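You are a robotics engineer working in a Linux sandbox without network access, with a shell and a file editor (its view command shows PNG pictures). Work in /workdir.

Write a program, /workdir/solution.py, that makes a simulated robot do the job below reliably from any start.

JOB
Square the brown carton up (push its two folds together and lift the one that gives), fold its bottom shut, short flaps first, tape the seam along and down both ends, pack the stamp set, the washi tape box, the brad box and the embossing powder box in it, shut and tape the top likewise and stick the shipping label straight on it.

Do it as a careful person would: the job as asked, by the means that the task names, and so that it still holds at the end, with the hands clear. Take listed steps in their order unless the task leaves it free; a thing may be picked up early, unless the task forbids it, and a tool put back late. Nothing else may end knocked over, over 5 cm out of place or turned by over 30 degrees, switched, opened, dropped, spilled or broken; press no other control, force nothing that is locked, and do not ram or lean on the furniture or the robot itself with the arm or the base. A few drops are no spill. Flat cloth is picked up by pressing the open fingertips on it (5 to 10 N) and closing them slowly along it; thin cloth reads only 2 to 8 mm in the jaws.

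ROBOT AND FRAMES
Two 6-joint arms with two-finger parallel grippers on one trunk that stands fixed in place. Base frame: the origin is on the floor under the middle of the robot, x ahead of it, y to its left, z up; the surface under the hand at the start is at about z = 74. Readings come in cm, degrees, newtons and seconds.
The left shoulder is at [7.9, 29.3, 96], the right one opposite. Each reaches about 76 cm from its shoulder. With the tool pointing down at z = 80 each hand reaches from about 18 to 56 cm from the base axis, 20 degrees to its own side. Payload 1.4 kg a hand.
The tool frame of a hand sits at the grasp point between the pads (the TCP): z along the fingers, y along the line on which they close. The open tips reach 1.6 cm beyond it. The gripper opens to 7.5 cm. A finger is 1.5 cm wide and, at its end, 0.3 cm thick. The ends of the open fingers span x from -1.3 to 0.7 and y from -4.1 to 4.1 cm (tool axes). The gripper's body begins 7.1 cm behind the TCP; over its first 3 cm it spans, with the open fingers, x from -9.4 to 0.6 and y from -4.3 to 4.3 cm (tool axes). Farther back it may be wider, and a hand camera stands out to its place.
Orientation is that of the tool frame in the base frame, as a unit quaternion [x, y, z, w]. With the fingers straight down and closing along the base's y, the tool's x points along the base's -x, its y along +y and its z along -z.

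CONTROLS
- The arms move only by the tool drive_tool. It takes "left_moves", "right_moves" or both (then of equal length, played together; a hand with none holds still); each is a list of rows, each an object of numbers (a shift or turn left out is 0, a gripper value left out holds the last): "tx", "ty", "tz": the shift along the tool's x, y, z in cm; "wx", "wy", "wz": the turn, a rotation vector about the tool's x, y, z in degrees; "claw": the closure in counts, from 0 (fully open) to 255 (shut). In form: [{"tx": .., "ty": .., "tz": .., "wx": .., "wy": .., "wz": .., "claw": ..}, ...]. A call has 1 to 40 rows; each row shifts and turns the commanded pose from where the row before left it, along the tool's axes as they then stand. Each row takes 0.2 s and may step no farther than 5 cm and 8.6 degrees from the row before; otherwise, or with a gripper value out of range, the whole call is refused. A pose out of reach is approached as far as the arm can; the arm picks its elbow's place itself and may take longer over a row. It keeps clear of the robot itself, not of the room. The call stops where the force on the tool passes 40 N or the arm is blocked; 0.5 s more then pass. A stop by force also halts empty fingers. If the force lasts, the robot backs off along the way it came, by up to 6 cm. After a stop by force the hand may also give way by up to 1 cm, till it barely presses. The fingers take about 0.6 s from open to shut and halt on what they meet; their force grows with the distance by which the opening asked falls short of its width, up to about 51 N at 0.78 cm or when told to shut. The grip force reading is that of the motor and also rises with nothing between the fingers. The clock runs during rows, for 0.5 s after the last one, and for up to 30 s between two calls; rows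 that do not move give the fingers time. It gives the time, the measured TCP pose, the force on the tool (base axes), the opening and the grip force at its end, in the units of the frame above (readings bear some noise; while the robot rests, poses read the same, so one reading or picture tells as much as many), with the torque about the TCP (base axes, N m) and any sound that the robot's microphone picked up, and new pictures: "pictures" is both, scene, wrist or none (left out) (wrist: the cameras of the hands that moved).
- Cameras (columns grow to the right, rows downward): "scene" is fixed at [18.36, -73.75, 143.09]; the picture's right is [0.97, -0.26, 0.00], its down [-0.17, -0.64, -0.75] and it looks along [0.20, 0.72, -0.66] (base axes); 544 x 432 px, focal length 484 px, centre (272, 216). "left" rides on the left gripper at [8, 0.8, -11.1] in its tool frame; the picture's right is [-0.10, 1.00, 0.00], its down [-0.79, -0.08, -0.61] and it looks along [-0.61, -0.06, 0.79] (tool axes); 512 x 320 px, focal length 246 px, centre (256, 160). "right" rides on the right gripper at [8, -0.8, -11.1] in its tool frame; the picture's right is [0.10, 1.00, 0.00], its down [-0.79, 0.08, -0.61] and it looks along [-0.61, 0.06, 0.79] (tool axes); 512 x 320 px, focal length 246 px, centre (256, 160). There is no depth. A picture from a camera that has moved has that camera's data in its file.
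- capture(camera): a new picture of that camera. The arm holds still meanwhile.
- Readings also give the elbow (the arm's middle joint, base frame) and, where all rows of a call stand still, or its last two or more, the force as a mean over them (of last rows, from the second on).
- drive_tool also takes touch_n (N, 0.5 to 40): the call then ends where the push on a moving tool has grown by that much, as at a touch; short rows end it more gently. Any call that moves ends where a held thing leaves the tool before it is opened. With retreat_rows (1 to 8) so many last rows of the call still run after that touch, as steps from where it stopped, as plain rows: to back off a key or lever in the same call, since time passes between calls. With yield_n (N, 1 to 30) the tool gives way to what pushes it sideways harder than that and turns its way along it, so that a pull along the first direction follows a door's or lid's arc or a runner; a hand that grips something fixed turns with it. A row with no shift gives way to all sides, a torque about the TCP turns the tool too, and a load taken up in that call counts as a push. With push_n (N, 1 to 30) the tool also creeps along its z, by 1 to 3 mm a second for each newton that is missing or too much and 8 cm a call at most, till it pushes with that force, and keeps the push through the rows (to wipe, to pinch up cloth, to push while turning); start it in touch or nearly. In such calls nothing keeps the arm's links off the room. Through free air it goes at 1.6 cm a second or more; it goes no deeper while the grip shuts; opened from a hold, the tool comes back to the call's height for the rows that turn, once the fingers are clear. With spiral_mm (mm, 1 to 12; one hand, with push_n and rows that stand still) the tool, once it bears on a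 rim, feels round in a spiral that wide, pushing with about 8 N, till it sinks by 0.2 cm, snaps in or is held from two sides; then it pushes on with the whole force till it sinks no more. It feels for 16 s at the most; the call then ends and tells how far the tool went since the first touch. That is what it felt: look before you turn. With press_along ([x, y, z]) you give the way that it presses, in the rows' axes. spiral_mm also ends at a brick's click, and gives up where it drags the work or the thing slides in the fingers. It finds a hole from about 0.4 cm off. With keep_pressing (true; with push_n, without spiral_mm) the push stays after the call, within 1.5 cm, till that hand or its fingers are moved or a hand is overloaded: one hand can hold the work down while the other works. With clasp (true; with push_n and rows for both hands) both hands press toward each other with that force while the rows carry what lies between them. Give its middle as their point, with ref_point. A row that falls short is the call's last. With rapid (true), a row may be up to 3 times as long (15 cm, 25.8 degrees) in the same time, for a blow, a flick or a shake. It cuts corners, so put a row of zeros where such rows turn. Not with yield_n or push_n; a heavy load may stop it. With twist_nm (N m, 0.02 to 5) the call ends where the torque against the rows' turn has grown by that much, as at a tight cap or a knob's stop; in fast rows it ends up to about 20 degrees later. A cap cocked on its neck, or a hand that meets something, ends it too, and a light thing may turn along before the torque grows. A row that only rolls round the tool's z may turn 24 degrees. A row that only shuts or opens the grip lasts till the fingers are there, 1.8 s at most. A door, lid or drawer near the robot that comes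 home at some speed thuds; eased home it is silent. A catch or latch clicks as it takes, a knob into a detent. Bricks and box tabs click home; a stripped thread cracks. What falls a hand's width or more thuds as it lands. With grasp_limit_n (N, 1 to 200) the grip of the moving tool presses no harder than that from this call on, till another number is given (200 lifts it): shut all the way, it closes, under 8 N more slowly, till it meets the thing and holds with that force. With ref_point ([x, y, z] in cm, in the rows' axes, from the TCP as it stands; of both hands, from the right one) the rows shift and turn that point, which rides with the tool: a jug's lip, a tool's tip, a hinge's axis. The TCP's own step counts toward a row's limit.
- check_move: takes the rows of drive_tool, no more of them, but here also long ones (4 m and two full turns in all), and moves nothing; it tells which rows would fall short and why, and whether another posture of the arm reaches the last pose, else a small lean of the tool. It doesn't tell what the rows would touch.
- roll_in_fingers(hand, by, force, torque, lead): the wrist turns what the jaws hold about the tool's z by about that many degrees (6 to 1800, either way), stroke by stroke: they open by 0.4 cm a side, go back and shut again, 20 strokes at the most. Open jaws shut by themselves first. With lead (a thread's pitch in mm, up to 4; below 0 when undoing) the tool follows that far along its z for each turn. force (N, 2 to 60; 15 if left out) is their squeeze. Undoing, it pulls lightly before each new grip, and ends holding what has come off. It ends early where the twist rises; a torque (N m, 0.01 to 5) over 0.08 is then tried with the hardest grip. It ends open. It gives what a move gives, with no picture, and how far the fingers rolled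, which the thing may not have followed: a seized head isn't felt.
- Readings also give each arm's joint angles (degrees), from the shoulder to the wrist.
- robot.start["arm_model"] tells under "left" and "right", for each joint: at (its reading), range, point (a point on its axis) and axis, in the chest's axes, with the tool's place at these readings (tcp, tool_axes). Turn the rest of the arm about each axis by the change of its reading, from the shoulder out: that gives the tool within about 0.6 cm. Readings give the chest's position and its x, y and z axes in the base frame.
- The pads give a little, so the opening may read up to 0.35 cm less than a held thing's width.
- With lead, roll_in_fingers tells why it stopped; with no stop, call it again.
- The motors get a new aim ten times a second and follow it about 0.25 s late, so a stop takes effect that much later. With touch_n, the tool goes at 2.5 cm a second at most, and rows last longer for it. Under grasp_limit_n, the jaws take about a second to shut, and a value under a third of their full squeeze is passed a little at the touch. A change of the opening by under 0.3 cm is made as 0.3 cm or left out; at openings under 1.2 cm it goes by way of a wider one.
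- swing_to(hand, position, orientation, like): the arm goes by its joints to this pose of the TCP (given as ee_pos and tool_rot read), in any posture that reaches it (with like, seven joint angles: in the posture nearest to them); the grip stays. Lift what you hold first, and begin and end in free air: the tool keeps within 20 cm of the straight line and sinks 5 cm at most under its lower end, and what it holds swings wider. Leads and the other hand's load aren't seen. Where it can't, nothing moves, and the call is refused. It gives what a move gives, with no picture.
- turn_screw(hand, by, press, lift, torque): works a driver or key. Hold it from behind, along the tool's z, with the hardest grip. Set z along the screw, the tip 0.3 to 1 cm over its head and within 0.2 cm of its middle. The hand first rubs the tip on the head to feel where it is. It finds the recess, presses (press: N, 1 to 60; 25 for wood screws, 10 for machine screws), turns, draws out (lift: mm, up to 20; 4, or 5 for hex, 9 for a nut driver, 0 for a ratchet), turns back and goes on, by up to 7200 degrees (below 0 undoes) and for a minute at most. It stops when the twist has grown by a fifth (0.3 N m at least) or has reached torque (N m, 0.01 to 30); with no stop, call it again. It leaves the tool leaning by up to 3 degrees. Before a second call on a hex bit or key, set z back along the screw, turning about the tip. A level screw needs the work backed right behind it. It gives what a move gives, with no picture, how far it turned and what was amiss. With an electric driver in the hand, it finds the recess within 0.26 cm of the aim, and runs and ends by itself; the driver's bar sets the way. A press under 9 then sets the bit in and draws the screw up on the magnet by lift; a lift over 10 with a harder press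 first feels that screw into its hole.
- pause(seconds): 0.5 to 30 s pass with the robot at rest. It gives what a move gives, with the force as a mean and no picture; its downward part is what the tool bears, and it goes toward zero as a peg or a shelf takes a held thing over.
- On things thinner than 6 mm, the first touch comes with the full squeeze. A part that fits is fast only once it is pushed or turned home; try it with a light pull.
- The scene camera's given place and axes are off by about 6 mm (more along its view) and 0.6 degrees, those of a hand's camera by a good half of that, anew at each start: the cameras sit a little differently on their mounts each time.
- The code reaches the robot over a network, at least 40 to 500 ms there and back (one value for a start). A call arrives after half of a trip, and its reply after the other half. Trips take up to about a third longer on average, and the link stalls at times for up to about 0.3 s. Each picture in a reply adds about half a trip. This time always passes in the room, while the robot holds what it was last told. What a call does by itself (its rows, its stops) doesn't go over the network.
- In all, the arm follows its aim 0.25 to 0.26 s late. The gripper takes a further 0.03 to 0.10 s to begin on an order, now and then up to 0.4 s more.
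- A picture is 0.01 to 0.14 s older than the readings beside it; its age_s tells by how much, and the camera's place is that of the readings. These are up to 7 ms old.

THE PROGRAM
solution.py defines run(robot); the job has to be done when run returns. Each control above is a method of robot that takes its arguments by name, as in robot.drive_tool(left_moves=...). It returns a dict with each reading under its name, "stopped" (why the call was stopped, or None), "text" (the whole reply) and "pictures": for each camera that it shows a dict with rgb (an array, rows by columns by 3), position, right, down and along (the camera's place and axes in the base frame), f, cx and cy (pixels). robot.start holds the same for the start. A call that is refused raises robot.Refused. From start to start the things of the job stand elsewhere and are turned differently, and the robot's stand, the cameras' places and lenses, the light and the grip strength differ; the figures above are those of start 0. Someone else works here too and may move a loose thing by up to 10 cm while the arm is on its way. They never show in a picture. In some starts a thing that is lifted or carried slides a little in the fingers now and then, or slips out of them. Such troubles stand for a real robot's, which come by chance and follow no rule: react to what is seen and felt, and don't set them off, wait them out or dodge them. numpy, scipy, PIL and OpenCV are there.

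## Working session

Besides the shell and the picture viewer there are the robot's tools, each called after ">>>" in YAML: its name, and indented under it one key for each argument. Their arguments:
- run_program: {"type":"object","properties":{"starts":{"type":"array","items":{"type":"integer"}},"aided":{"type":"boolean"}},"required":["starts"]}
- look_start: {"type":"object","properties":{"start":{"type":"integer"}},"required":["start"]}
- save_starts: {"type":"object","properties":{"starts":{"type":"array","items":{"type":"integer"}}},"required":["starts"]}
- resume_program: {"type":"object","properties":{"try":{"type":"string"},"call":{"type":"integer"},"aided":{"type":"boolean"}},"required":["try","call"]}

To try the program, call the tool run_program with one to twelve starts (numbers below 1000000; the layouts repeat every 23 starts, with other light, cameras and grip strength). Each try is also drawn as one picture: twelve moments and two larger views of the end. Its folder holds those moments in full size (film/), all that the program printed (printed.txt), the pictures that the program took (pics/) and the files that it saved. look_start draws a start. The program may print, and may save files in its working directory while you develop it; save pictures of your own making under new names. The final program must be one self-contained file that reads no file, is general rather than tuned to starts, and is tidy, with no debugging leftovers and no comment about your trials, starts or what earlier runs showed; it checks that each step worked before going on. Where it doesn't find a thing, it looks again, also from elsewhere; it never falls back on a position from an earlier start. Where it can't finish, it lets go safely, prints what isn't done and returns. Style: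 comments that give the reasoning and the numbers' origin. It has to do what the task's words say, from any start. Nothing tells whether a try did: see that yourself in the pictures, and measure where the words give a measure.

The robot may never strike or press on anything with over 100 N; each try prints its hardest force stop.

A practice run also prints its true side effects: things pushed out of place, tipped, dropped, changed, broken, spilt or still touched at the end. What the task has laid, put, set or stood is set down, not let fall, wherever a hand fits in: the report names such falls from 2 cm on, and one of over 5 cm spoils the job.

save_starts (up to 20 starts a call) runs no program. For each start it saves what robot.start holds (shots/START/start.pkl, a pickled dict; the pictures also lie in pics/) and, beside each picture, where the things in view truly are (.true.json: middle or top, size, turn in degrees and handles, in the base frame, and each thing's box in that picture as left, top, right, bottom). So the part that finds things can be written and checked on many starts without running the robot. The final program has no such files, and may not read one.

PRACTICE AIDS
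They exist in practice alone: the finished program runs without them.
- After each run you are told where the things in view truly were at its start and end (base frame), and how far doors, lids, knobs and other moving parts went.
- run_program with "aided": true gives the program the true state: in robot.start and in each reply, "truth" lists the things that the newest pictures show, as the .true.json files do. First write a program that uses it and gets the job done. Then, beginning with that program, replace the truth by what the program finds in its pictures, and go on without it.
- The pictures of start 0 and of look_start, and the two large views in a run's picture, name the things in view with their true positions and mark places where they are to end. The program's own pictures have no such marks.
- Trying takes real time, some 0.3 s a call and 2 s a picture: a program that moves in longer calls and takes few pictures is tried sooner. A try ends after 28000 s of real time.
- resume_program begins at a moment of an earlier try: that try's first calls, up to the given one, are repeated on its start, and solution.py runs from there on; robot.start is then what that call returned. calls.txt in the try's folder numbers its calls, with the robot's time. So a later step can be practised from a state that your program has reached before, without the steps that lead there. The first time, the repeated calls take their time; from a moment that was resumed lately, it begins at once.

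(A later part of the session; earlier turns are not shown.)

```bash
cd /workdir && cat src/e_bench.py
```

```text
# --------------------------------------------------------------- the workplace

CAMERA, CAMERA_RAY = V(8, 0, -11.1), unit(V(-0.37, 0, 0.976))  # the ray passes clear of the shut fingers
SPOTS = np.array([(x, y, TABLE + 2) for x in range(22, 72, 4) for y in range(-58, 30, 4)], float)  # the hands' reach
# How far each part of the calibration may be off, from the robot's description.
ARM_SPREAD = V(1, 1.5, 1.5, 4, 2, 2, 1, 1.5, 0.5, 2, 0.5, 0.7, 0.2, 0.2, 0.2, 0.2, 0.2, 0.1)
SCENE_SPREAD = V(0.5, 0.5, 0.5, 0.8, 0.8, 0.8)


def in_view(aim, points):
    """Which points a hand's camera would show, well inside the picture and beside the shut fingers."""
    p, R = aim.pose()
    d = ((points - p) @ R - CAMERA) @ frame(V(-0.61, 0, 0.79), Y)
    u, v = 246 * d[:, :2].T / np.maximum(d[:, 2], 1)
    return (np.abs(u) < 230) & (-140 < v) & (v < 90) & (np.abs(u) > 48 + 0.8 * v) & (d[:, 2] < 62)


def showing(views, points, count):
    """So many of the views, those that have the most of the points in them."""
    return sorted(views, key=lambda view: -view.sees(view.project(points)).sum())[:count]


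class SceneCamera:
    side = "scene"

    def __init__(self):
        self.error = np.zeros(6)


class Bench(Body):
    """The robot together with what it knows of the table and the things on it."""

    def __init__(self, robot):
        super().__init__(robot)
        self.scene, self.things, self.carton = SceneCamera(), make_things(), None
        self.gun, self.label = self.things["tape gun"], self.things["label"]
        self.table = Box((75, 0, TABLE - 5), np.eye(3), (120, 200, 10))
        self.near_edge, self.fixtures = None, []
        self.watched = []  # pictures of the carton taken since it was last touched
        self.doubts = []  # the other shapes in which a step that went wrong may have left it
        self.put_back = None  # how to get rid of what a hand holds
        self.rng = np.random.default_rng(1)
        self.parking = {arm: self.parking_place(arm, robot.start["pictures"]["scene"]["position"]) for arm in self.arms}

    def obstacles(self, *but):
        solids = [thing for thing in (*self.things.values(), self.carton) if thing and thing.p is not None]
        return [self.table] + self.fixtures + [box for thing in solids if thing not in but for box in thing.boxes()]

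    def go(self, aims, claws=None, but=(), pace=1.0):
        """Through free air; an idle other arm that is in the way is parked."""
        try:
            self.travel(aims, self.obstacles(*but), claws, pace)
        except NoWay:
            idle = [arm for arm in self.arms if arm not in aims and not arm.aim.push.any() and not len(arm.cargo)]
            for arm in idle or aims:
                self.travel({arm: self.parking[arm]}, self.obstacles(*but), pace=pace)
            self.travel(aims, self.obstacles(*but), claws, pace)

    def park(self, *arms, claws=None):
        self.go({arm: self.parking[arm] for arm in arms}, claws)

    def parking_place(self, arm, eye):
        """A place beside the table's middle where the arm hides little from the scene camera."""
        rays = np.linspace(eye, SPOTS[SPOTS[:, 1] > -45], 40)

        def hides(aim):
            balls = arm.balls(arm.joints(aim)[0])[-34:]
            return (cdist(rays.reshape(-1, 3), balls[:, :3]) < balls[:, 3] + 1.5).reshape(40, -1).any(0).sum()

        turns = [Rz(arm.sign * angle) for angle in range(15, 130, 15)]
        return min((Aim(shoulder(arm.sign) + R @ V(23, 0, -2), R @ DOWN) for R in turns), key=hides)

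    def look(self, *cameras):
        return [View(self.robot.capture(camera=c.side)["pictures"][c.side], c, self.arms) for c in cameras]

    def viewpoints(self, arm, target, near, far, lean, count, toward=-Z):
        """Reachable free aims from which the hand's camera sees the target, with their joint angles."""
        boxes, found, carton = self.obstacles(), [], self.carton
        aimed_at = [carton] if carton and Box(carton.p, carton.R, (WIDTH, LENGTH, HEIGHT)).distance(target) < 2.5 else []
        blinds = [box for box in self.obstacles(*aimed_at) if box.distance(target) > 2]
        to_ray, other = frame(CAMERA_RAY, X).T, self.other(arm).balls(cargo=np.zeros((0, 4)))
        for _ in range(60 * count):
            ray = unit(toward + lean * np.cross(toward, self.rng.normal(size=3)))
            eye = target - self.rng.uniform(near, far) * ray
            aim = Aim(eye, frame(ray, self.rng.normal(size=3)) @ to_ray, CAMERA)
            if arm.margin(aim) > 8:
                q, line = arm.joints(aim)[0], np.c_[np.linspace(target, eye, 30), np.zeros(30)]
                if self.room({arm: q}, boxes) > 4.5 and min(clearance(line, blinds) - 1, separation(line, other) - 3) > 0:
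                    found.append((aim, q))
                    if len(found) == count:
                        break
        return found

    def peer(self, arm, points, near=30, far=48, toward=-Z, lean=0.4):
        """A picture of as many of the points as can be, from a viewpoint that is quick to reach."""
        choice = self.viewpoints(arm, points.mean(0), near, far, lean, 30, toward)
        if not choice:
            return []
        self.go({arm: max(choice, key=lambda c: 400 * in_view(c[0], points).mean() - norm(c[1] - arm.q))[0]})
        return self.look(arm)

    def scan(self):
        """Pictures that go over the whole table, piece by piece."""
        left = SPOTS
        for _ in range(8):
            choice = [(in_view(aim, left), arm, aim) for spot in self.rng.choice(left, 6) for arm in self.arms
                      if arm.sign * spot[1] > -18 for aim, _ in self.viewpoints(arm, spot, 36, 56, 0.4, 4)]
            if not choice or len(left) < 8:
                return
            seen, arm, aim = max(choice, key=lambda c: c[0].sum())
            self.go({arm: aim})
            yield self.look(arm)
            self.park(arm)
            left = left[~seen]

    # ------------------------------------------------------------ calibration

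    def adjust(self, views, within):
        """Fit both arms, the cameras and the things' places to all the pictures at once."""
        things = list(self.things.values())
        owners = [*self.arms, self.scene]
        sights = [(k, *sight) for k, thing in enumerate(things) for sight in sights_of(thing, views, within)]
        spread = np.r_[ARM_SPREAD, ARM_SPREAD, SCENE_SPREAD]

        def misfits(x):
            errors = dict(zip(owners, np.split(x[:42], [18, 36])))
            eyes = {view: view.pose(errors[view.owner]) for view in views}
            poses = [thing.on_table(y) for thing, y in zip(things, x[42:].reshape(-1, 3))]
            off = [s.misfit(poses[k][0] + points @ poses[k][1].T, eyes[s.view]) for k, s, points in sights]
            return np.concatenate(off + [2 * x[:42] / spread])  # the spokes of a patch err together

        x = np.concatenate([owner.error for owner in owners] + [thing.place() for thing in things])
        x = least_squares(misfits, x, ftol=1e-4, max_nfev=25).x
        for owner, error in zip(owners, np.split(x[:42], [18, 36])):
            owner.error = error
        for thing, y in zip(things, x[42:].reshape(-1, 3)):
            thing.p, thing.R = thing.on_table(y)
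        for view in views:
            view.update()
        for arm in self.arms:
            arm.aim = Aim(*arm.pose(), at=O)
        return {owner: sum(agreement([(s, points)], things[k].p, things[k].R) for k, s, points in sights
                           if s.view.owner is owner) for owner in owners}

    def discover(self, views):
        """A first place for each thing not yet found, from whichever single picture shows it best."""
        for thing in self.things.values():
            if thing.p is None:
                tries = [locate(thing, [view], self.plausible(thing)) for view in views]
                share, x = max(tries, key=lambda t: t[0])
                if share > 0.6 * len(thing.parts):
                    thing.p, thing.R = thing.on_table(x)

    def plausible(self, thing):
        """The test of a spot: within the arms' reach, and not on the gun, whose tape is orange too."""
        def test(spot):
            gun = thing is not self.gun and self.gun.p is not None and self.gun.boxes()
            return 14 < spot[0] < 95 and abs(spot[1]) < 72 and not (gun and clearance(V(*spot, 0)[None], gun) < 2)
        return test

    def survey(self):
        """Find everything, and learn where the hands truly are: their readings are some cm off."""
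        # Until the things are found, the table's far part and a layer on all of it count as taken.
        self.fixtures = [Box((80, 0, 85), np.eye(3), (40, 200, 36)), Box((75, 0, 79), np.eye(3), (120, 200, 6))]
        views = [View(self.robot.start["pictures"][c.side], c, self.arms) for c in (self.scene, *self.arms)]
        self.park(*self.arms, claws=dict.fromkeys(self.arms, 0))
        views += self.look(self.scene)
        for more in itertools.chain([[]], self.scan()):
            views += more
            self.discover(views)
            if all(thing.p is not None for thing in self.things.values()):
                break
        self.park(*self.arms)
        missing = [thing.name for thing in self.things.values() if thing.p is None]
        if missing:
            raise Trouble("cannot see the " + " or the ".join(missing))
        self.adjust(views, 9)
        marks = np.array([thing.p for thing in self.things.values()])
        for arm in self.arms:
            points = [c for c in self.viewpoints(arm, marks[:4].mean(0), 28, 55, 0.55, 200) if in_view(c[0], marks).sum() > 2]
            if arm is self.right:
                points += self.viewpoints(arm, self.gun.p, 30, 45, 0.4, 6)
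            chosen = [(None, arm.q)]
            while len(chosen) < 13:  # postures as unlike as can be, the wrist's roll counting less
                chosen.append(max(points, key=lambda a: min(norm((a[1] - q) * V(1, 1, 1, 1, 1.3, 0.5)) for _, q in chosen)))
            chosen.pop(0)
            while chosen:
                aim, _ = chosen.pop(int(np.argmin([norm(q - arm.q) for _, q in chosen])))
                self.go({arm: aim})
                views += self.look(arm)
            self.park(arm)
        self.adjust(views, 8)
        if min(self.adjust(views, 2.5)[arm] for arm in self.arms) < 15:
            raise Trouble("the hand cameras do not agree on where the things are")
        self.find_near_edge(views)
        self.find_flat_carton(views)
        self.find_leaflet(views)

    def find_flat_carton(self, views):
        """It lies with its bottom flaps toward the robot, somewhere between the arms."""
        flat = Carton(O, Ry(-90), 2).placed((42, -18), 0)
        flat = match_carton(flat, showing(views, flat.balls()[:, :3], 5), 22, 45)[0]
        self.carton, _, share = match_carton(flat, showing(views, flat.balls()[:, :3], 5), 2, 6)
        if share < 0.25:
            self.carton = flat
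            self.watch_carton(*self.arms)

    def find_near_edge(self, views):
        """The table's edge is the strongest line across, short of all that stands on it."""
        nearest = min(box.corners()[:, 0].min() for thing in self.things.values() for box in thing.boxes())
        xs = np.arange(nearest - 12, nearest, 0.2)
        lines = np.array([cut_up(V(x, -40, TABLE), 52 * Y) for x in xs])
        scores = sum(view.along(view.ridges(4), lines)[0].sum(1) for view in showing(views, lines[:, :, 0], 8))
        self.near_edge = xs[np.argmax(scores)] if scores.max() > 30 else nearest - 1

    def find_leaflet(self, views):
        """An A3 sheet leans on a stand behind the carton; if it is not made out, the far part stays taken."""
        foot, across, up = V(62, -18, TABLE), 42 * Y, V(14.6, 0, 26.5)
        a = foot - across / 2
        pieces = np.array(cut_up(a, across) + cut_up(a + up, across) + cut_up(a, up) + cut_up(a + across, up))
        views = showing(views, pieces[:, 0], 6)
        shift, angle, score, count = match_edges(views, [pieces] * len(views), foot, 20, 6)
        self.note("leaflet", foot + shift, angle, score / max(count, 40))
        self.fixtures = self.fixtures[:1]
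        if score > 0.25 * max(count, 40):
            self.fixtures = [Box(foot + shift + Rz(angle) @ (share * up + 10 * X), Rz(angle), (21, 43, 3.4))
                             for share in np.linspace(0.06, 0.95, 8)]

    # ------------------------------------------------------------- looking again

    def update(self, thing, views, radii=(4, 16, 200)):
        """Take the thing's place from the pictures, if they show it."""
        test = self.plausible(thing)
        for radius in radii:
            share, x = locate(thing, views, lambda spot: test(spot) and norm((spot - thing.p)[:2]) < radius + 4)
            if share > 0.55 * len(thing.parts):
                thing.p, thing.R = thing.on_table(x)
                return True
        return False

    def follow_things(self, views):
        """Whatever is no longer where it was may have been moved by some cm."""
        for thing in self.things.values():
            if thing.p is not None and thing is not self.label and not sights_of(thing, views, 1.5):
                if self.update(thing, views, [12]):
                    self.note("followed", thing, thing.place())

    def watch(self, thing, arm):
        """Look at a thing from near by; if it is not there, look for it all over the table."""
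        for views in itertools.chain([self.peer(arm, thing.p[None], 24, 38) + self.look(self.scene)], self.scan()):
            if self.update(thing, views):
                return
        raise Trouble("cannot find the " + thing.name)

    def confirm(self, thing, arm):
        """A last look with the hand that is about to take it, which also cancels that hand's own error."""
        sights = sights_of(thing, self.look(arm), 2)
        x = fit_pose(sights, thing.on_table, thing.place(), V(1, 1, 4))
        self.note("confirm", thing, x - thing.place(), agreement(sights, *thing.on_table(x)))
        if agreement(sights, *thing.on_table(x)) < 0.25:
            raise Trouble("the %s is not where it was" % thing.name)
        thing.p, thing.R = thing.on_table(x)

    def watch_carton(self, *arms, views=()):
        """Look at the carton with the scene camera and these hands, till its place and its flaps are sure."""
        for attempt in range(4):
            if attempt or not views:
                views = sum((self.peer(arm, self.carton.corners(), 30 + 4 * attempt, 48) for arm in arms), [])
            views = views + self.look(self.scene)
            near = match_carton(self.carton, views, 2, 8)
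            wide = max((match_carton(shape, views, 13 + 3 * attempt, 40) for shape in (self.carton, *self.doubts)),
                       key=lambda fit: fit[1])
            carton, _, share = match_shear(wide if wide[1] > 1.15 * near[1] else near, views)
            self.note("watch", carton, share, carton.flaps[0])
            if share > 0.24 - 0.02 * attempt:
                self.carton, self.doubts, self.watched = carton, [], views
                self.follow_things(views)
                return views
        raise Trouble("cannot make out the carton")

    def know_carton(self):
        """The pictures of the carton as it stands now."""
        return self.watched or self.watch_carton(*self.arms)

    def check_carton(self):
        """A last look from the hands' places before they touch it: someone may have moved it."""
        views = self.look(self.scene, *self.arms)
        near, wide = (match_carton(self.carton, views, *span) for span in ((0.9, 3), (11, 24)))
        self.note("check", near[0], near[2], wide[1] / near[1])
        if wide[2] > 0.2 and wide[1] > 1.35 * near[1]:
            raise Trouble("the carton is not where it was")

    def note(self, *a):
        pass

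    # ------------------------------------------------------------------ planning

    def rate(self, arm, aims, boxes, touched=(), width=0):
        """Above 0 if the aims are in reach and clear of the boxes, up to 4 if amply so.

        Only the fingertips may come near the `touched` boxes.
        """
        margin, gap = min(arm.margin(aim) for aim in aims), 2.0
        if margin < 2:
            return margin - 12
        for aim in aims:
            q = arm.joints(aim)[0]
            balls = arm.balls(q, width)
            gap = min(gap, clearance(balls, boxes) - 0.3, clearance(balls[TIP_BALLS:], touched) * 2,
                      clearance(np.vstack([balls, arm.balls(q, width, False)]), STAND) - 0.6)
            if gap < 0:
                return max(gap, -9)
        return gap + min(margin - 2, 12, 12 * gap) / 6

    def apart(self, aims, widths=None):
        return self.room({arm: arm.joints(aim)[0] for arm, aim in aims.items()}, [], widths or dict.fromkeys(aims, 0))

    def seize(self, arm, thing, aim, opening, width):
        """Grip a thing that is so wide; aim(place) is where the hand goes for it."""
        self.go({arm: backed(aim(thing.place()), 10)}, {arm: opening})
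        self.confirm(thing, arm)
        self.move({arm: backed(aim(thing.place()), 3)})
        self.settle(arm)
        self.move({arm: aim(thing.place())}, step=1)
        self.settle(arm)
        self.grip({arm: 0})
        self.note("seize", thing, arm.width, arm.point() - arm.aim.p)
        if not width - 0.7 < arm.width < width + 0.5:
            self.let_go(arm, opening)
            raise Trouble("missed the " + thing.name)

    def let_go(self, arm, opening):
        arm.load, arm.cargo, self.put_back = None, arm.cargo[:0], None
        self.grip({arm: opening})
        self.move({arm: backed(arm.aim, 6)})

    def back_off(self, arm):
        """Stop pressing and draw the fingers out into free air, by the way that has the most room."""
        for _ in range(3):
            p, R = arm.pose()
            ways = [Aim(p + back * R[:, 2] + up * Z, R, O) for back, up in ((-5, 3), (-5, 0), (0, 5), (-2, 2), (-2, 0))]
            with contextlib.suppress(Stopped):
                self.move({arm: max(ways, key=lambda aim: self.rate(arm, [aim], self.obstacles(), (), arm.width))}, step=1.2)
            if clearance(arm.balls(), self.obstacles()) > 2.5:
                return

    def recover(self):
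        """After a step went wrong: hands clear and empty, and nothing about the carton taken for granted."""
        self.watched = []
        self.move({arm: Aim(*arm.pose(), O) for arm in self.arms})
        for arm in self.arms:
            if clearance(arm.balls(), self.obstacles()) < 3:
                self.back_off(arm)
        if self.put_back:
            self.put_back()
        self.park(*self.arms)


def backed(aim, by):
    """The aim drawn back along the fingers."""
    return aim.moved(-by * aim.R[:, 2])


@contextlib.contextmanager
def as_if_holding(arm, load, cargo):
    before, (arm.load, arm.cargo) = (arm.load, arm.cargo), (load, cargo)
    yield
    arm.load, arm.cargo = before


def best(options, rate, enough=3.6):
    """The first option that rates well enough, else the best one; with its rating."""
    found = (None, -math.inf)
    for option in options:
        rating = rate(option)
        if rating > found[1]:
            found = (option, rating)
        if rating >= enough:
            break
    return found
```

```bash
cd /workdir && cat src/f_carton.py
```

```text
# ------------------------------------------------------------------ the carton

END = LENGTH / 2 + CARD  # from the carton's middle to the outside of a short wall
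KEPT = 0.55  # the share of a bend that a crease keeps
WRIST_TURN = 55  # of a quarter turn the hands make so much; the table does the rest as the carton lands on an edge
OFF_MIDDLE = 3.2  # 1.2 cm short of a flap's crease


def blend(a, b, share):
    """The carton part of the way from one place on the table to another."""
    return a.placed(a.p + share * (b.p - a.p), heading(a.R) + share * wrap(heading(b.R) - heading(a.R)))


class CartonWork(Bench):
    def both(self, aim, *keys):
        return {arm: [aim(arm, *key) for key in keys] for arm in self.arms}

    def begin(self, aim, hover, near, outcomes=(), claws=None):
        """Bring both hands up to the carton and see that it has stayed put; it may be left in any of the outcomes."""
        self.go({arm: aim(arm, *hover) for arm in self.arms}, claws or dict.fromkeys(self.arms, 0))
        self.check_carton()
        self.watched, self.doubts = [], list(outcomes)
        self.move(self.both(aim, near))
        self.settle(*self.arms)

    def places(self, carton, yaws, near):
        """The carton at each free place on the table, those near the given spot and of the first yaws first."""
        def cost(place):
            return math.hypot(1.3 * (place[0] - near[0]), place[1] - near[1]) + 1.5 * yaws.index(place[2])

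        boxes = self.obstacles(self.carton)[1:] + STAND
        shapes = {yaw: carton.placed(O, yaw).balls() for yaw in yaws}
        for x, y, yaw in sorted(itertools.product(np.arange(28, 56, 2.0), np.arange(-36, 4, 2.0), yaws), key=cost):
            balls = shapes[yaw] + (x, y, 0, 0)
            if x > self.near_edge + 8 + abs(yaw) / 15 and clearance(balls, boxes) > 1.2:
                yield carton.placed((x, y), yaw)

    # ------------------------------------------------------------------ squaring

    def fold_aim(self, arm, carton, way, shear, force=0.0, rise=0.0, lean=0.0, down=0.0, gap=0.0):
        """A fingertip's edge on a fold, with the front wall risen about its right crease.

        The walls only part if the push is level with the creases. So the fingers lean outward, and the
        right ones are opened till the inner tip is 0.84 cm up when the outer one stands on the table.
        """
        offset, pitch = way
        G = Rz(heading(carton.R))
        e, d = G[:, 0], -G[:, 1]
        foot = V(*carton.p[:2], TABLE + CARD) + (LENGTH - WIDTH * cos(carton.shear)) / 2 * d
        left = foot + LENGTH * (sin(rise) * Z - cos(rise) * d)
        right = foot + WIDTH * (sin(shear - rise) * Z + cos(shear - rise) * d)
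        tilt = 30 if arm is self.left else -25
        R = frame(np.tan(np.radians(tilt)) * d + np.tan(np.radians(pitch)) * e - Z, -e)
        at = V(0.4 if pitch else -0.3, -arm.sign * (self.fold_width(arm, pitch) / 2 + 0.3), 1.6)
        push = arm.sign * force * unit(right - left)
        if arm is self.left:
            return Aim(left + offset * e - gap * d, turn(-lean * e) @ R, at, push * (1, 1, not down) - down * Z)
        return Aim(right + offset * e + gap * d, R, at, push - down * Z * (shear < 5))

    def fold_width(self, arm, pitch):
        return 0 if arm is self.left else 1.4 + pitch**2 / 3000

    def plan_folds(self, carton, states):
        """For each hand, where along its fold it has room in these states of the carton."""
        ways, ratings = {}, []
        for arm in self.arms:
            def rate(way):
                aims = [self.fold_aim(arm, carton, way, *state) for state in states]
                return self.rate(arm, aims + [backed(aims[0], 7)], self.obstacles(self.carton)[1:], (),
                                 self.fold_width(arm, way[1]))

            ways[arm], rating = best(itertools.product((0, 1.5, -1.5, 3, -3), (0, 10, 20, 30)), rate, 2.6)
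            ratings.append(rating)
        return ways, min(ratings)

    def plan_squaring(self, carton):
        shear = carton.shear
        states = [(shear, 0, 0, 0, 0, 0.7), (shear, 15 if shear < 20 else 2), (90,), (125, 0, 24, 12), (156, 0, 43, 12)]
        return self.plan_folds(carton, states)

    def drag_aim(self, arm, flat, way, force=0.0):
        along, pitch = way
        p = V(*flat.p[:2], TABLE + 1.1) + Rz(heading(flat.R)) @ V(along, 11 * arm.sign, 0)
        out = Rz(math.degrees(math.atan2(*(p - shoulder(arm.sign))[1::-1])))
        return Aim(p, out @ Ry(-pitch) @ DOWN, TIP, -force * Z)

    def drag(self, goal):
        """Pull the flat carton along under two fingertips, which grip it better than the table does."""
        flat, ways = self.carton, {}
        for arm in self.arms:
            ways[arm], rating = best(itertools.product((0, -3, -8), (10, 25, 40, 55)), lambda way: self.rate(
                arm, [self.drag_aim(arm, place, way).moved(up * Z) for place in (flat, goal) for up in (0.5, 7)],
                self.obstacles(self.carton)[1:]), 3)

        def aim(arm, share, up, force=0):
            aim = self.drag_aim(arm, blend(flat, goal, share), ways[arm], force)
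            return aim.moved(up * Z, aim.push)

        self.begin(aim, (0, 7), (0, 1.5))
        self.move(self.both(aim, (0, 0), (0, 0, 3.5)), step=0.7)
        self.move(self.both(aim, (0.5, 0, 3.5), (1.1, 0, 3.5), (1, 0)), step=0.8)
        self.carton = goal
        self.move(self.both(aim, (1, 7)))

    def square_up(self, least=76):
        """Open the carton, from a place where both hands have room, till it stands square by itself."""
        for _ in range(7):
            self.know_carton()
            if self.carton.shear > least:
                return
            if self.carton.shear < 20 and self.plan_squaring(self.carton)[1] < 1:
                spots = self.places(self.carton, (0, -10, 10, -20), V(38, -18))
                goal, rating = best(itertools.islice(spots, 60), lambda flat: self.plan_squaring(flat)[1], 2.2)
                if rating > self.plan_squaring(self.carton)[1] + 0.5:
                    self.drag(goal)
                    continue
            self.square()
        raise Trouble("the carton does not stay square")

    def square(self):
        """Push the folds together, lift the right one, and bend the walls past square as they spring back."""
        carton = self.carton
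        ways, rating = self.plan_squaring(carton)
        if rating < -0.5:
            raise NoRoom("no room at the carton's folds")

        def aim(arm, *state, up=0):
            aim = self.fold_aim(arm, carton, ways[arm], *state)
            return aim.moved(up * Z, aim.push)

        def start(arm, up, down=0):
            return aim(arm, carton.shear, 0, 0, 0, down, 0.7, up=up)

        self.begin(start, (8,), (1,), map(carton.sheared, (2, 25, 50, 70, 87)), {arm: self.fold_width(arm, ways[arm][1]) for arm in self.arms})
        self.move(self.both(start, (0, 4)), step=0.5)
        self.note("touch", *[arm.point() - arm.aim.p for arm in self.arms])
        if carton.shear < 20:
            self.move(self.both(aim, (2, 5, 0, 0, 4), (2, 15, 0, 0, 4)), step=0.4)
            self.move(self.both(aim, (12, 15, 0, 0, 4)), step=0.5)
            self.note("lift", *[arm.point() - arm.aim.p for arm in self.arms])
            if norm(self.left.point() - self.right.point()) < norm(self.left.aim.p - self.right.aim.p) - 2.5:
                raise Trouble("a fingertip slipped off the fold")
        # The toggle needs less and less force as it opens.
        rising = [(shear, force, 0, 0, 3) for shear, force in ((20, 12), (30, 9), (45, 6), (60, 4), (72, 2))]
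        self.move(self.both(aim, *[s for s in rising if s[0] > carton.shear], (88, 2, 2, 12)), step=1.2)
        self.note("up", *[arm.point() - arm.aim.p for arm in self.arms])
        # The creases keep about 0.6 of their greatest bend, and more the longer it lasts.
        self.move(self.both(aim, *[(s, 1.5, 2 + 0.6 * (s - 88), 12) for s in np.linspace(100, 156, 5)]), step=1.2)
        self.note("over", *[arm.point() - arm.aim.p for arm in self.arms])
        self.pause(8)
        self.move(self.both(aim, *[(s, 1, 2 + 0.6 * (s - 100), 12) for s in np.linspace(144, 100, 4)],
                            (92, 0, 0, 12), (84, 0, 0, 12, 0, 1.2)), step=1.2)
        self.carton = carton.sheared(87)
        self.move({arm: arm.aim.moved(carton.R @ V(5, 3 * arm.sign, 0)) for arm in self.arms})

    # ------------------------------------------------------------------ carrying

    @staticmethod
    def clamp_aim(arm, carton, way, p, yaw, tumble, gap=0.0, force=0.0, down=0.0):
        """The flat back of the shut fingers on a short wall; their edges would slip.

        Two pushes that are not in line shear an open tube, so they are set off to open it rather than close it.
        """
        lean, pitch = way
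        G = Rz(yaw)
        off = (0.4 * carton.is_tube()) * Rz(-heading(carton.R)) @ carton.R[:, 0]
        return Aim(p + G @ V(0, arm.sign * (END + gap), 0) - arm.sign * G @ Ry(tumble) @ off,
                   G @ Ry(min(tumble, WRIST_TURN) - pitch) @ Rx(-arm.sign * lean) @ DOWN, V(0, -0.3 * arm.sign, 1.6),
                   -arm.sign * force * G[:, 1] - down * Z)

    @staticmethod
    def carry_path(start, goal, tumble):
        """The point between the fingertips, the yaw and the tumble on the way.

        To tumble, it is held off its middle toward the end that goes up, so that its weight turns it the right way.
        """
        a, b = heading(start.R), heading(goal.R)
        if not tumble:
            return [(start.p + share * (goal.p - start.p) + up * Z, a + share * (b - a), 0)
                    for share, up in ((0, 0), (0, 1), (0.33, 1), (0.67, 1), (1, 1), (1, 0.4), (1, 0))]
        first, last = start.p - OFF_MIDDLE * Rz(a)[:, 0], goal.p + OFF_MIDDLE * Z
        corners = (goal.corners() - last) @ Rz(b)
        edge = corners[np.argmin(corners @ Ry(WRIST_TURN - 90)[2])] * (1, 0, 1)
        landing = [(last + Rz(b) @ (edge - Ry(angle - 90) @ edge), b, angle) for angle in (WRIST_TURN, 68, 80, 90)]
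        high = TABLE + norm(edge) + 0.8
        return [(first, a, 0), (first + 2 * Z, a, 0.1 * WRIST_TURN)] + [
            (V(*(first + share * (landing[0][0] - first))[:2], high - low), a + share * (b - a), turned * WRIST_TURN)
            for share, low, turned in ((0.1, 1.5, 0.5), (0.5, 0, 0.8), (1, 0, 1))] + landing

    def plan_carry(self, start, goal, tumble):
        path, boxes, ways, ratings = self.carry_path(start, goal, tumble), self.obstacles(self.carton), {}, []
        shape = start.balls()
        shape[:, :3] = (shape[:, :3] - path[0][0]) @ Rz(path[0][1])
        swept = np.vstack([np.c_[p + shape[:, :3] @ (Rz(yaw) @ Ry(min(over + swing, tumble))).T, shape[:, 3]]
                           for p, yaw, over in path[2:-1] for swing in {0, tumble / 3}])
        ratings.append(4 * clearance(swept, boxes[1:] + STAND))
        pitches = (45, 35, 55, 25, 65) if tumble else (15, 0, 30, 45, -15, 60)
        for arm in self.arms:
            def rate(way):
                aims = [self.clamp_aim(arm, start, way, *key) for key in (path[-1] + (0, 7), path[0] + (2,), path[4], path[-1] + (2,))]
                return self.rate(arm, aims + [backed(aims[1], 5), backed(aims[3], 5)], boxes)

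            if min(ratings) < 0:
                break
            ways[arm], rating = best(itertools.product((38, 47, 30), pitches), rate, 2.6)
            ratings.append(rating)
        return ways, min(ratings)

    def carry(self, goal, tumble=0):
        """Clamp the carton between the hands and set it down as the goal, tumbled about its length."""
        start = self.carton
        ways, rating = self.plan_carry(start, goal, tumble)
        if len(ways) < 2 or rating < -0.5:
            raise NoRoom("no room to take the carton between the hands")
        path, grip = self.carry_path(start, goal, tumble), 4.5 if start.is_tube() else 7

        def aim(arm, key, gap, force=0, down=0, back=0):
            aim = self.clamp_aim(arm, start, ways[arm], *key, gap, force, down)
            return backed(aim, back) if back else aim

        self.begin(aim, (path[0], 2, 0, 0, 5), (path[0], 2), (start, goal))
        self.move(self.both(aim, (path[0], 0), (path[0], 0, grip)), step=0.6)
        span = norm(self.left.point() - self.right.point())
        self.note("clamp", span, list(ways.values()), *[arm.point() - arm.aim.p for arm in self.arms])
        if abs(span - 2 * END) > 2.5:
            raise Trouble("the hands did not meet the carton's ends")
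        self.move(self.both(aim, *[(key, 0, grip) for key in path[1:5]]), step=1.2, swing=4)
        self.note("carried")
        self.move(self.both(aim, *[(key, 0, grip, 1) for key in path[5:]]), step=0.8)
        self.note("carried")
        self.move(self.both(aim, (path[-1], 0), (path[-1], 2.5)), step=0.6)
        self.carton = goal
        self.move(self.both(aim, (path[-1], 2.5, 0, 0, 5)))

    def bring(self, rate, yaws, near, enough=1):
        """Have the carton at a place that rates well for what comes next."""
        for _ in range(3):
            self.know_carton()
            here = rate(self.carton)
            if here > enough:
                return

            def worth(goal):
                rating = rate(goal)
                return min(rating, self.plan_carry(self.carton, goal, 0)[1] + 1) if rating > max(here, 0) else rating

            goal, rating = best(itertools.islice(self.places(self.carton, yaws, near), 250), worth, 2)
            self.note("bring", here, goal, rating)
            if rating < max(here + 0.5, 0):
                break
            self.carry(goal)
        self.know_carton()
        if rate(self.carton) < -0.3:
            raise NoRoom("no place for the carton where the hands have room")

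    def plan_tumble(self, carton, tries):
        goals = self.places(carton.moved(O, carton.R @ Ry(90)), (round(heading(carton.R)), -5), carton.p)
        return best(itertools.islice(goals, tries), lambda goal: self.plan_carry(carton, goal, 90)[1], 2)

    def upend(self):
        """Quarter turns about its length, the upper side away from the robot, till the end in hand is up."""
        for _ in range(6):
            self.know_carton()
            if self.carton.R[2, 2] > 0.9:
                return
            if self.carton.is_tube():
                self.square_up(58)  # lying, it may sag to about 65 degrees under its own weight
            self.bring(lambda carton: self.plan_tumble(carton, 2)[1], (-5, -15, 5), V(40, -14))
            self.carry(self.plan_tumble(self.carton, 12)[0] or self.carton, 90)
        raise Trouble("the carton does not stand on its end")

    # --------------------------------------------------------------------- flaps

    @staticmethod
    def flap_aim(arm, carton, way, angle, lever, force=0.0, gap=0.0):
        """A fingertip on the outer face of a flap that stands at this angle, so far from its crease.

        The left hand has the left short flap or the far long one, the right hand the opposite one.
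        """
        short, offset, R = way
        out = arm.sign * (Y if short else X)
        crease = out * (LENGTH if short else WIDTH) / 2 + offset * (X if short else Y) + (HEIGHT / 2 - 0.4 * short) * Z
        normal, reach = cos(angle) * out + sin(angle) * Z, cos(angle) * Z - sin(angle) * out
        return Aim(carton.p + carton.R @ (crease + lever * reach + (0.5 + gap) * normal), carton.R @ R @ DOWN,
                   TIP if short else V(0.4, 0, 1.6), -force * carton.R @ (normal + 0.14 * cos(angle) * reach))

    def plan_pair(self, carton, options, keys, walls=()):
        ways, ratings = {}, []
        boxes = self.obstacles(self.carton) + [carton.boxes()[k] for k in walls]
        for arm in self.arms:
            ways[arm], rating = best(options[arm], lambda way: self.rate(
                arm, [self.flap_aim(arm, carton, way, *key) for key in keys], boxes), 2.6)
            ratings.append(rating)
        gap = self.apart({arm: self.flap_aim(arm, carton, ways[arm], 90, 4.8) for arm in self.arms})
        return ways, min(*ratings, 2 * (gap - 1))

    def plan_shorts(self, carton, spread=0):
        """The backs of the fingers push, since their edges slip; 2.8 cm off the middle the hand fits between the long flaps."""
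        options = {arm: [(True, -2.8, Ry(-pitch) @ Rx(-arm.sign * lean)) for lean in leans for pitch in (10, 22, 34)]
                   for arm, leans in zip(self.arms, ((40, 50, 60), (30, 20, 12)))}
        return self.plan_pair(carton, options, ((-spread, 6.2, 0, 5), (-spread, 6, 3), (45, 5.3, 4), (95, 4.8, 4)), (4, 6))

    def plan_longs(self, carton):
        """The hands lean apart, but push at the same place along the seam, or the carton would spin."""
        turns = {self.left: [(out, along, roll) for along in (40, 52, 62) for out, roll in ((15, 90), (8, 50), (0, 0))],
                 self.right: [(15, along, roll) for roll in (90, 75, 60) for along in (40, 32, 50)]}

        def plan(y):
            options = {arm: [(False, y, Rx(-arm.sign * along) @ Ry(arm.sign * out) @ Rz(-arm.sign * roll))
                             for out, along, roll in turns[arm]] for arm in self.arms}
            return self.plan_pair(carton, options, ((0, 6.2, 0, 5), (0, 6, 5), (45, 5.3, 6), (90, 4.8, 7)))

        return best(map(plan, (0, 3, 5.5)), lambda plan: plan[1], 2.2)[0]

    def fold_pair(self, plan):
        """Fold two opposite flaps by turns: one push alone slides the carton, and of two equal ones only one gives.

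        So one fingertip pushes near its flap's edge, while the other bears against its own near the crease.
        """
        carton, (ways, rating) = self.carton, plan
        short = ways[self.left][0]
        if rating < -0.5:
            raise Trouble("the flaps are out of reach")
        self.note("ways", [rotvec(way[2]) for way in ways.values()], ways[self.left][1], rating)
        # A short crease gives at about 12 N cm, a long one at 25; a tip with force to spare would run off the edge.
        high, low, force, full = (5.1, 3, 2.3, 3.5) if short else (5.9, 3.3, 5, 5)
        across, rests = carton.R[:, int(short)], dict(zip(self.arms, np.minimum(carton.flaps[0, short::2], 40)))

        def aim(arm, *key):
            return self.flap_aim(arm, carton, ways[arm], *key)

        def rested(arm, lever, gap):
            return aim(arm, rests[arm], lever, 0, gap)

        def loaded(arm, share):
            """Where the flap stands once it bears so much of the load that it was last bent with."""
            return rests[arm] + 4 + share * max(0, rests[arm] * (1 / KEPT - 1))

        def reached(arm):
            """The flap's angle by the fingertip on it."""
            p = arm.point() - aim(arm, 0, 0, 0, -0.5).p
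            if math.hypot(p @ across, p[2]) > FLAP + 0.1:
                raise Trouble("a fingertip slid off its flap")
            self.note("pair", arm.side, math.degrees(math.atan2(-arm.sign * p @ across, p[2])) + 5, math.hypot(p @ across, p[2]), carton, carton.R.T @ (arm.point() - arm.aim.p))
            return math.degrees(math.atan2(-arm.sign * p @ across, p[2])) + 5

        self.begin(rested, (high, 5), (high, 1.5), [carton.folded(int(short), *pair) for pair in itertools.product((15, 50), repeat=2)])
        for arm, goal in ((self.right, 34), (self.left, 52), (self.right, 66), (self.left, 68)):
            stop, push, angle = self.other(arm), force, loaded(arm, 1)
            held = loaded(stop, 0.67)
            post = aim(stop, held, low, 1)

            def brace(angle, push):
                return post.moved(O, post.push * np.clip(push * cos(angle) / cos(held), 1.5, 1.4 * full))

            self.move({arm: [rested(arm, high, 0.5), rested(arm, high, 0), aim(arm, angle, high, 0.7 * push)],
                       stop: [rested(stop, low, 0.5), rested(stop, low, 0), brace(angle, 0.7 * push)]}, step=0.8)
            origin, angle = carton.p - stop.point() @ across * across, reached(arm)
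            while angle < goal:
                self.move({arm: aim(arm, min(92, angle + 12), high - angle / 120, push), stop: brace(angle + 6, push)}, step=0.7)
                carton.p = origin + stop.point() @ across * across  # if it slides, the bracing tip goes with it
                before, angle = angle, reached(arm)
                push += 0.7 * (angle < before + 5)
                if push > 2 * full:
                    raise Trouble("the flaps jam")
            rests[arm] = KEPT * angle
            self.move({arm: rested(arm, high - 0.4, 0.5), stop: rested(stop, low, 0.5)}, step=0.8)
        # From here on the pushes point down enough for the table to hold the carton.
        self.move(self.both(rested, (5.1, 0.5)), step=0.8)
        self.move(self.both(aim, (60, 5.1, 0.5 * full), (75, 5.1, full)), step=0.7)
        for push in full * V(1.3, 1.6, 2):
            self.move(self.both(aim, (90, 5.1, push)), step=0.7)
            self.note("flat")
            if min(reached(arm) for arm in self.arms) > 84:
                break
        else:
            raise Trouble("the flaps do not lie down")
        self.pause(1 if short else 8)
        self.move(self.both(aim, (90, 4.8, 3), (70, 5, 2), (45, 5, 0, 1), (25, 6.2, 0, 4)), step=1)
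        carton.flaps[0, short::2] = 54

    @staticmethod
    def deep_aim(arm, carton, inward, up, out=0.0, down=0.0):
        """A fingertip so far in from a short wall and above the rim, with room to go down inside.

        The left hand, which has far to reach, leans over the wall with the straight edge of its fingers.
        The right one stands upright across the carton; only high up can it lean, and there it must.
        """
        G, high = carton.R, np.clip((up + 1) / 6, 0, 1.5)
        if arm.sign > 0:
            x, R = -1.2, Rx(-np.clip(45 + 5 * up, 24, 45)) @ Rz(-90)
        else:
            x, R = -2.8, Ry(-22 * high) @ Rx(2 + 10 * high)
        return Aim(carton.p + G @ V(x, arm.sign * (LENGTH / 2 - inward), HEIGHT / 2 + up), G @ R @ DOWN,
                   V(0.2, 0, 1.6), G @ V(0, arm.sign * out, -down))

    def rate_deep(self, carton):
        return min(self.rate(arm, [self.deep_aim(arm, carton, *key) for key in ((3, 9), (4, 4), (4, 0.5), (2.4, -4.5))],
                             self.obstacles(self.carton)) for arm in self.arms)

    def bend_shorts(self, most, dwell):
        """A crease keeps about 0.6 of its greatest bend, so the short flaps are pushed far down inside."""
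        carton = self.carton

        def aim(arm, *key):
            return self.deep_aim(arm, carton, *key)

        lever = 5.4
        deepest = (lever * sin(most) - 0.5 * cos(most), lever * cos(most) + 0.5 * sin(most) - 0.4, -4 * cos(most), 4 * sin(most))
        self.begin(aim, (3, 9), (4, 4.5), [carton.folded(1, 60, 60)])
        self.move(self.both(aim, (4.5, 2.5, 0, 1), (4.5, 0.5, 0, 2), (4, -1.5, 0, 3), deepest), step=1)
        self.note("shorts", *[carton.R.T @ (arm.point() - arm.aim.p) for arm in self.arms])
        self.move(self.both(aim, (4, 0.5), (4, -1.5, 0, 2), deepest), step=1)
        self.pause(dwell)
        self.move(self.both(aim, (3.5, -1), (4, 4), (3, 9)), step=1.5)
        carton.flaps[0, 1::2], carton.shear = 88, 90

    def spread_shorts(self):
        """The hand with its camera is longer than the carton, so the short flaps have to lean out."""
        carton, ways = self.carton, self.plan_shorts(self.carton, 40)[0]

        def aim(arm, angle, lever, force=0, gap=0):
            return self.flap_aim(arm, carton, ways[arm], angle, lever, -force, -1 - gap)

        self.begin(aim, (0, 11, 0, 2), (0, 8.5, 0, 2), [carton.folded(1, 0, 0)])
        self.move(self.both(aim, (0, 5.5, 0, 2), (0, 5.5), *[(-angle, 5.5, 3) for angle in (10, 30, 50, 65)]), step=1)
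        self.move(self.both(aim, (-35, 5.5), (-10, 8), (0, 11)), step=1.5)
        carton.flaps[0, 1::2] = -26
```

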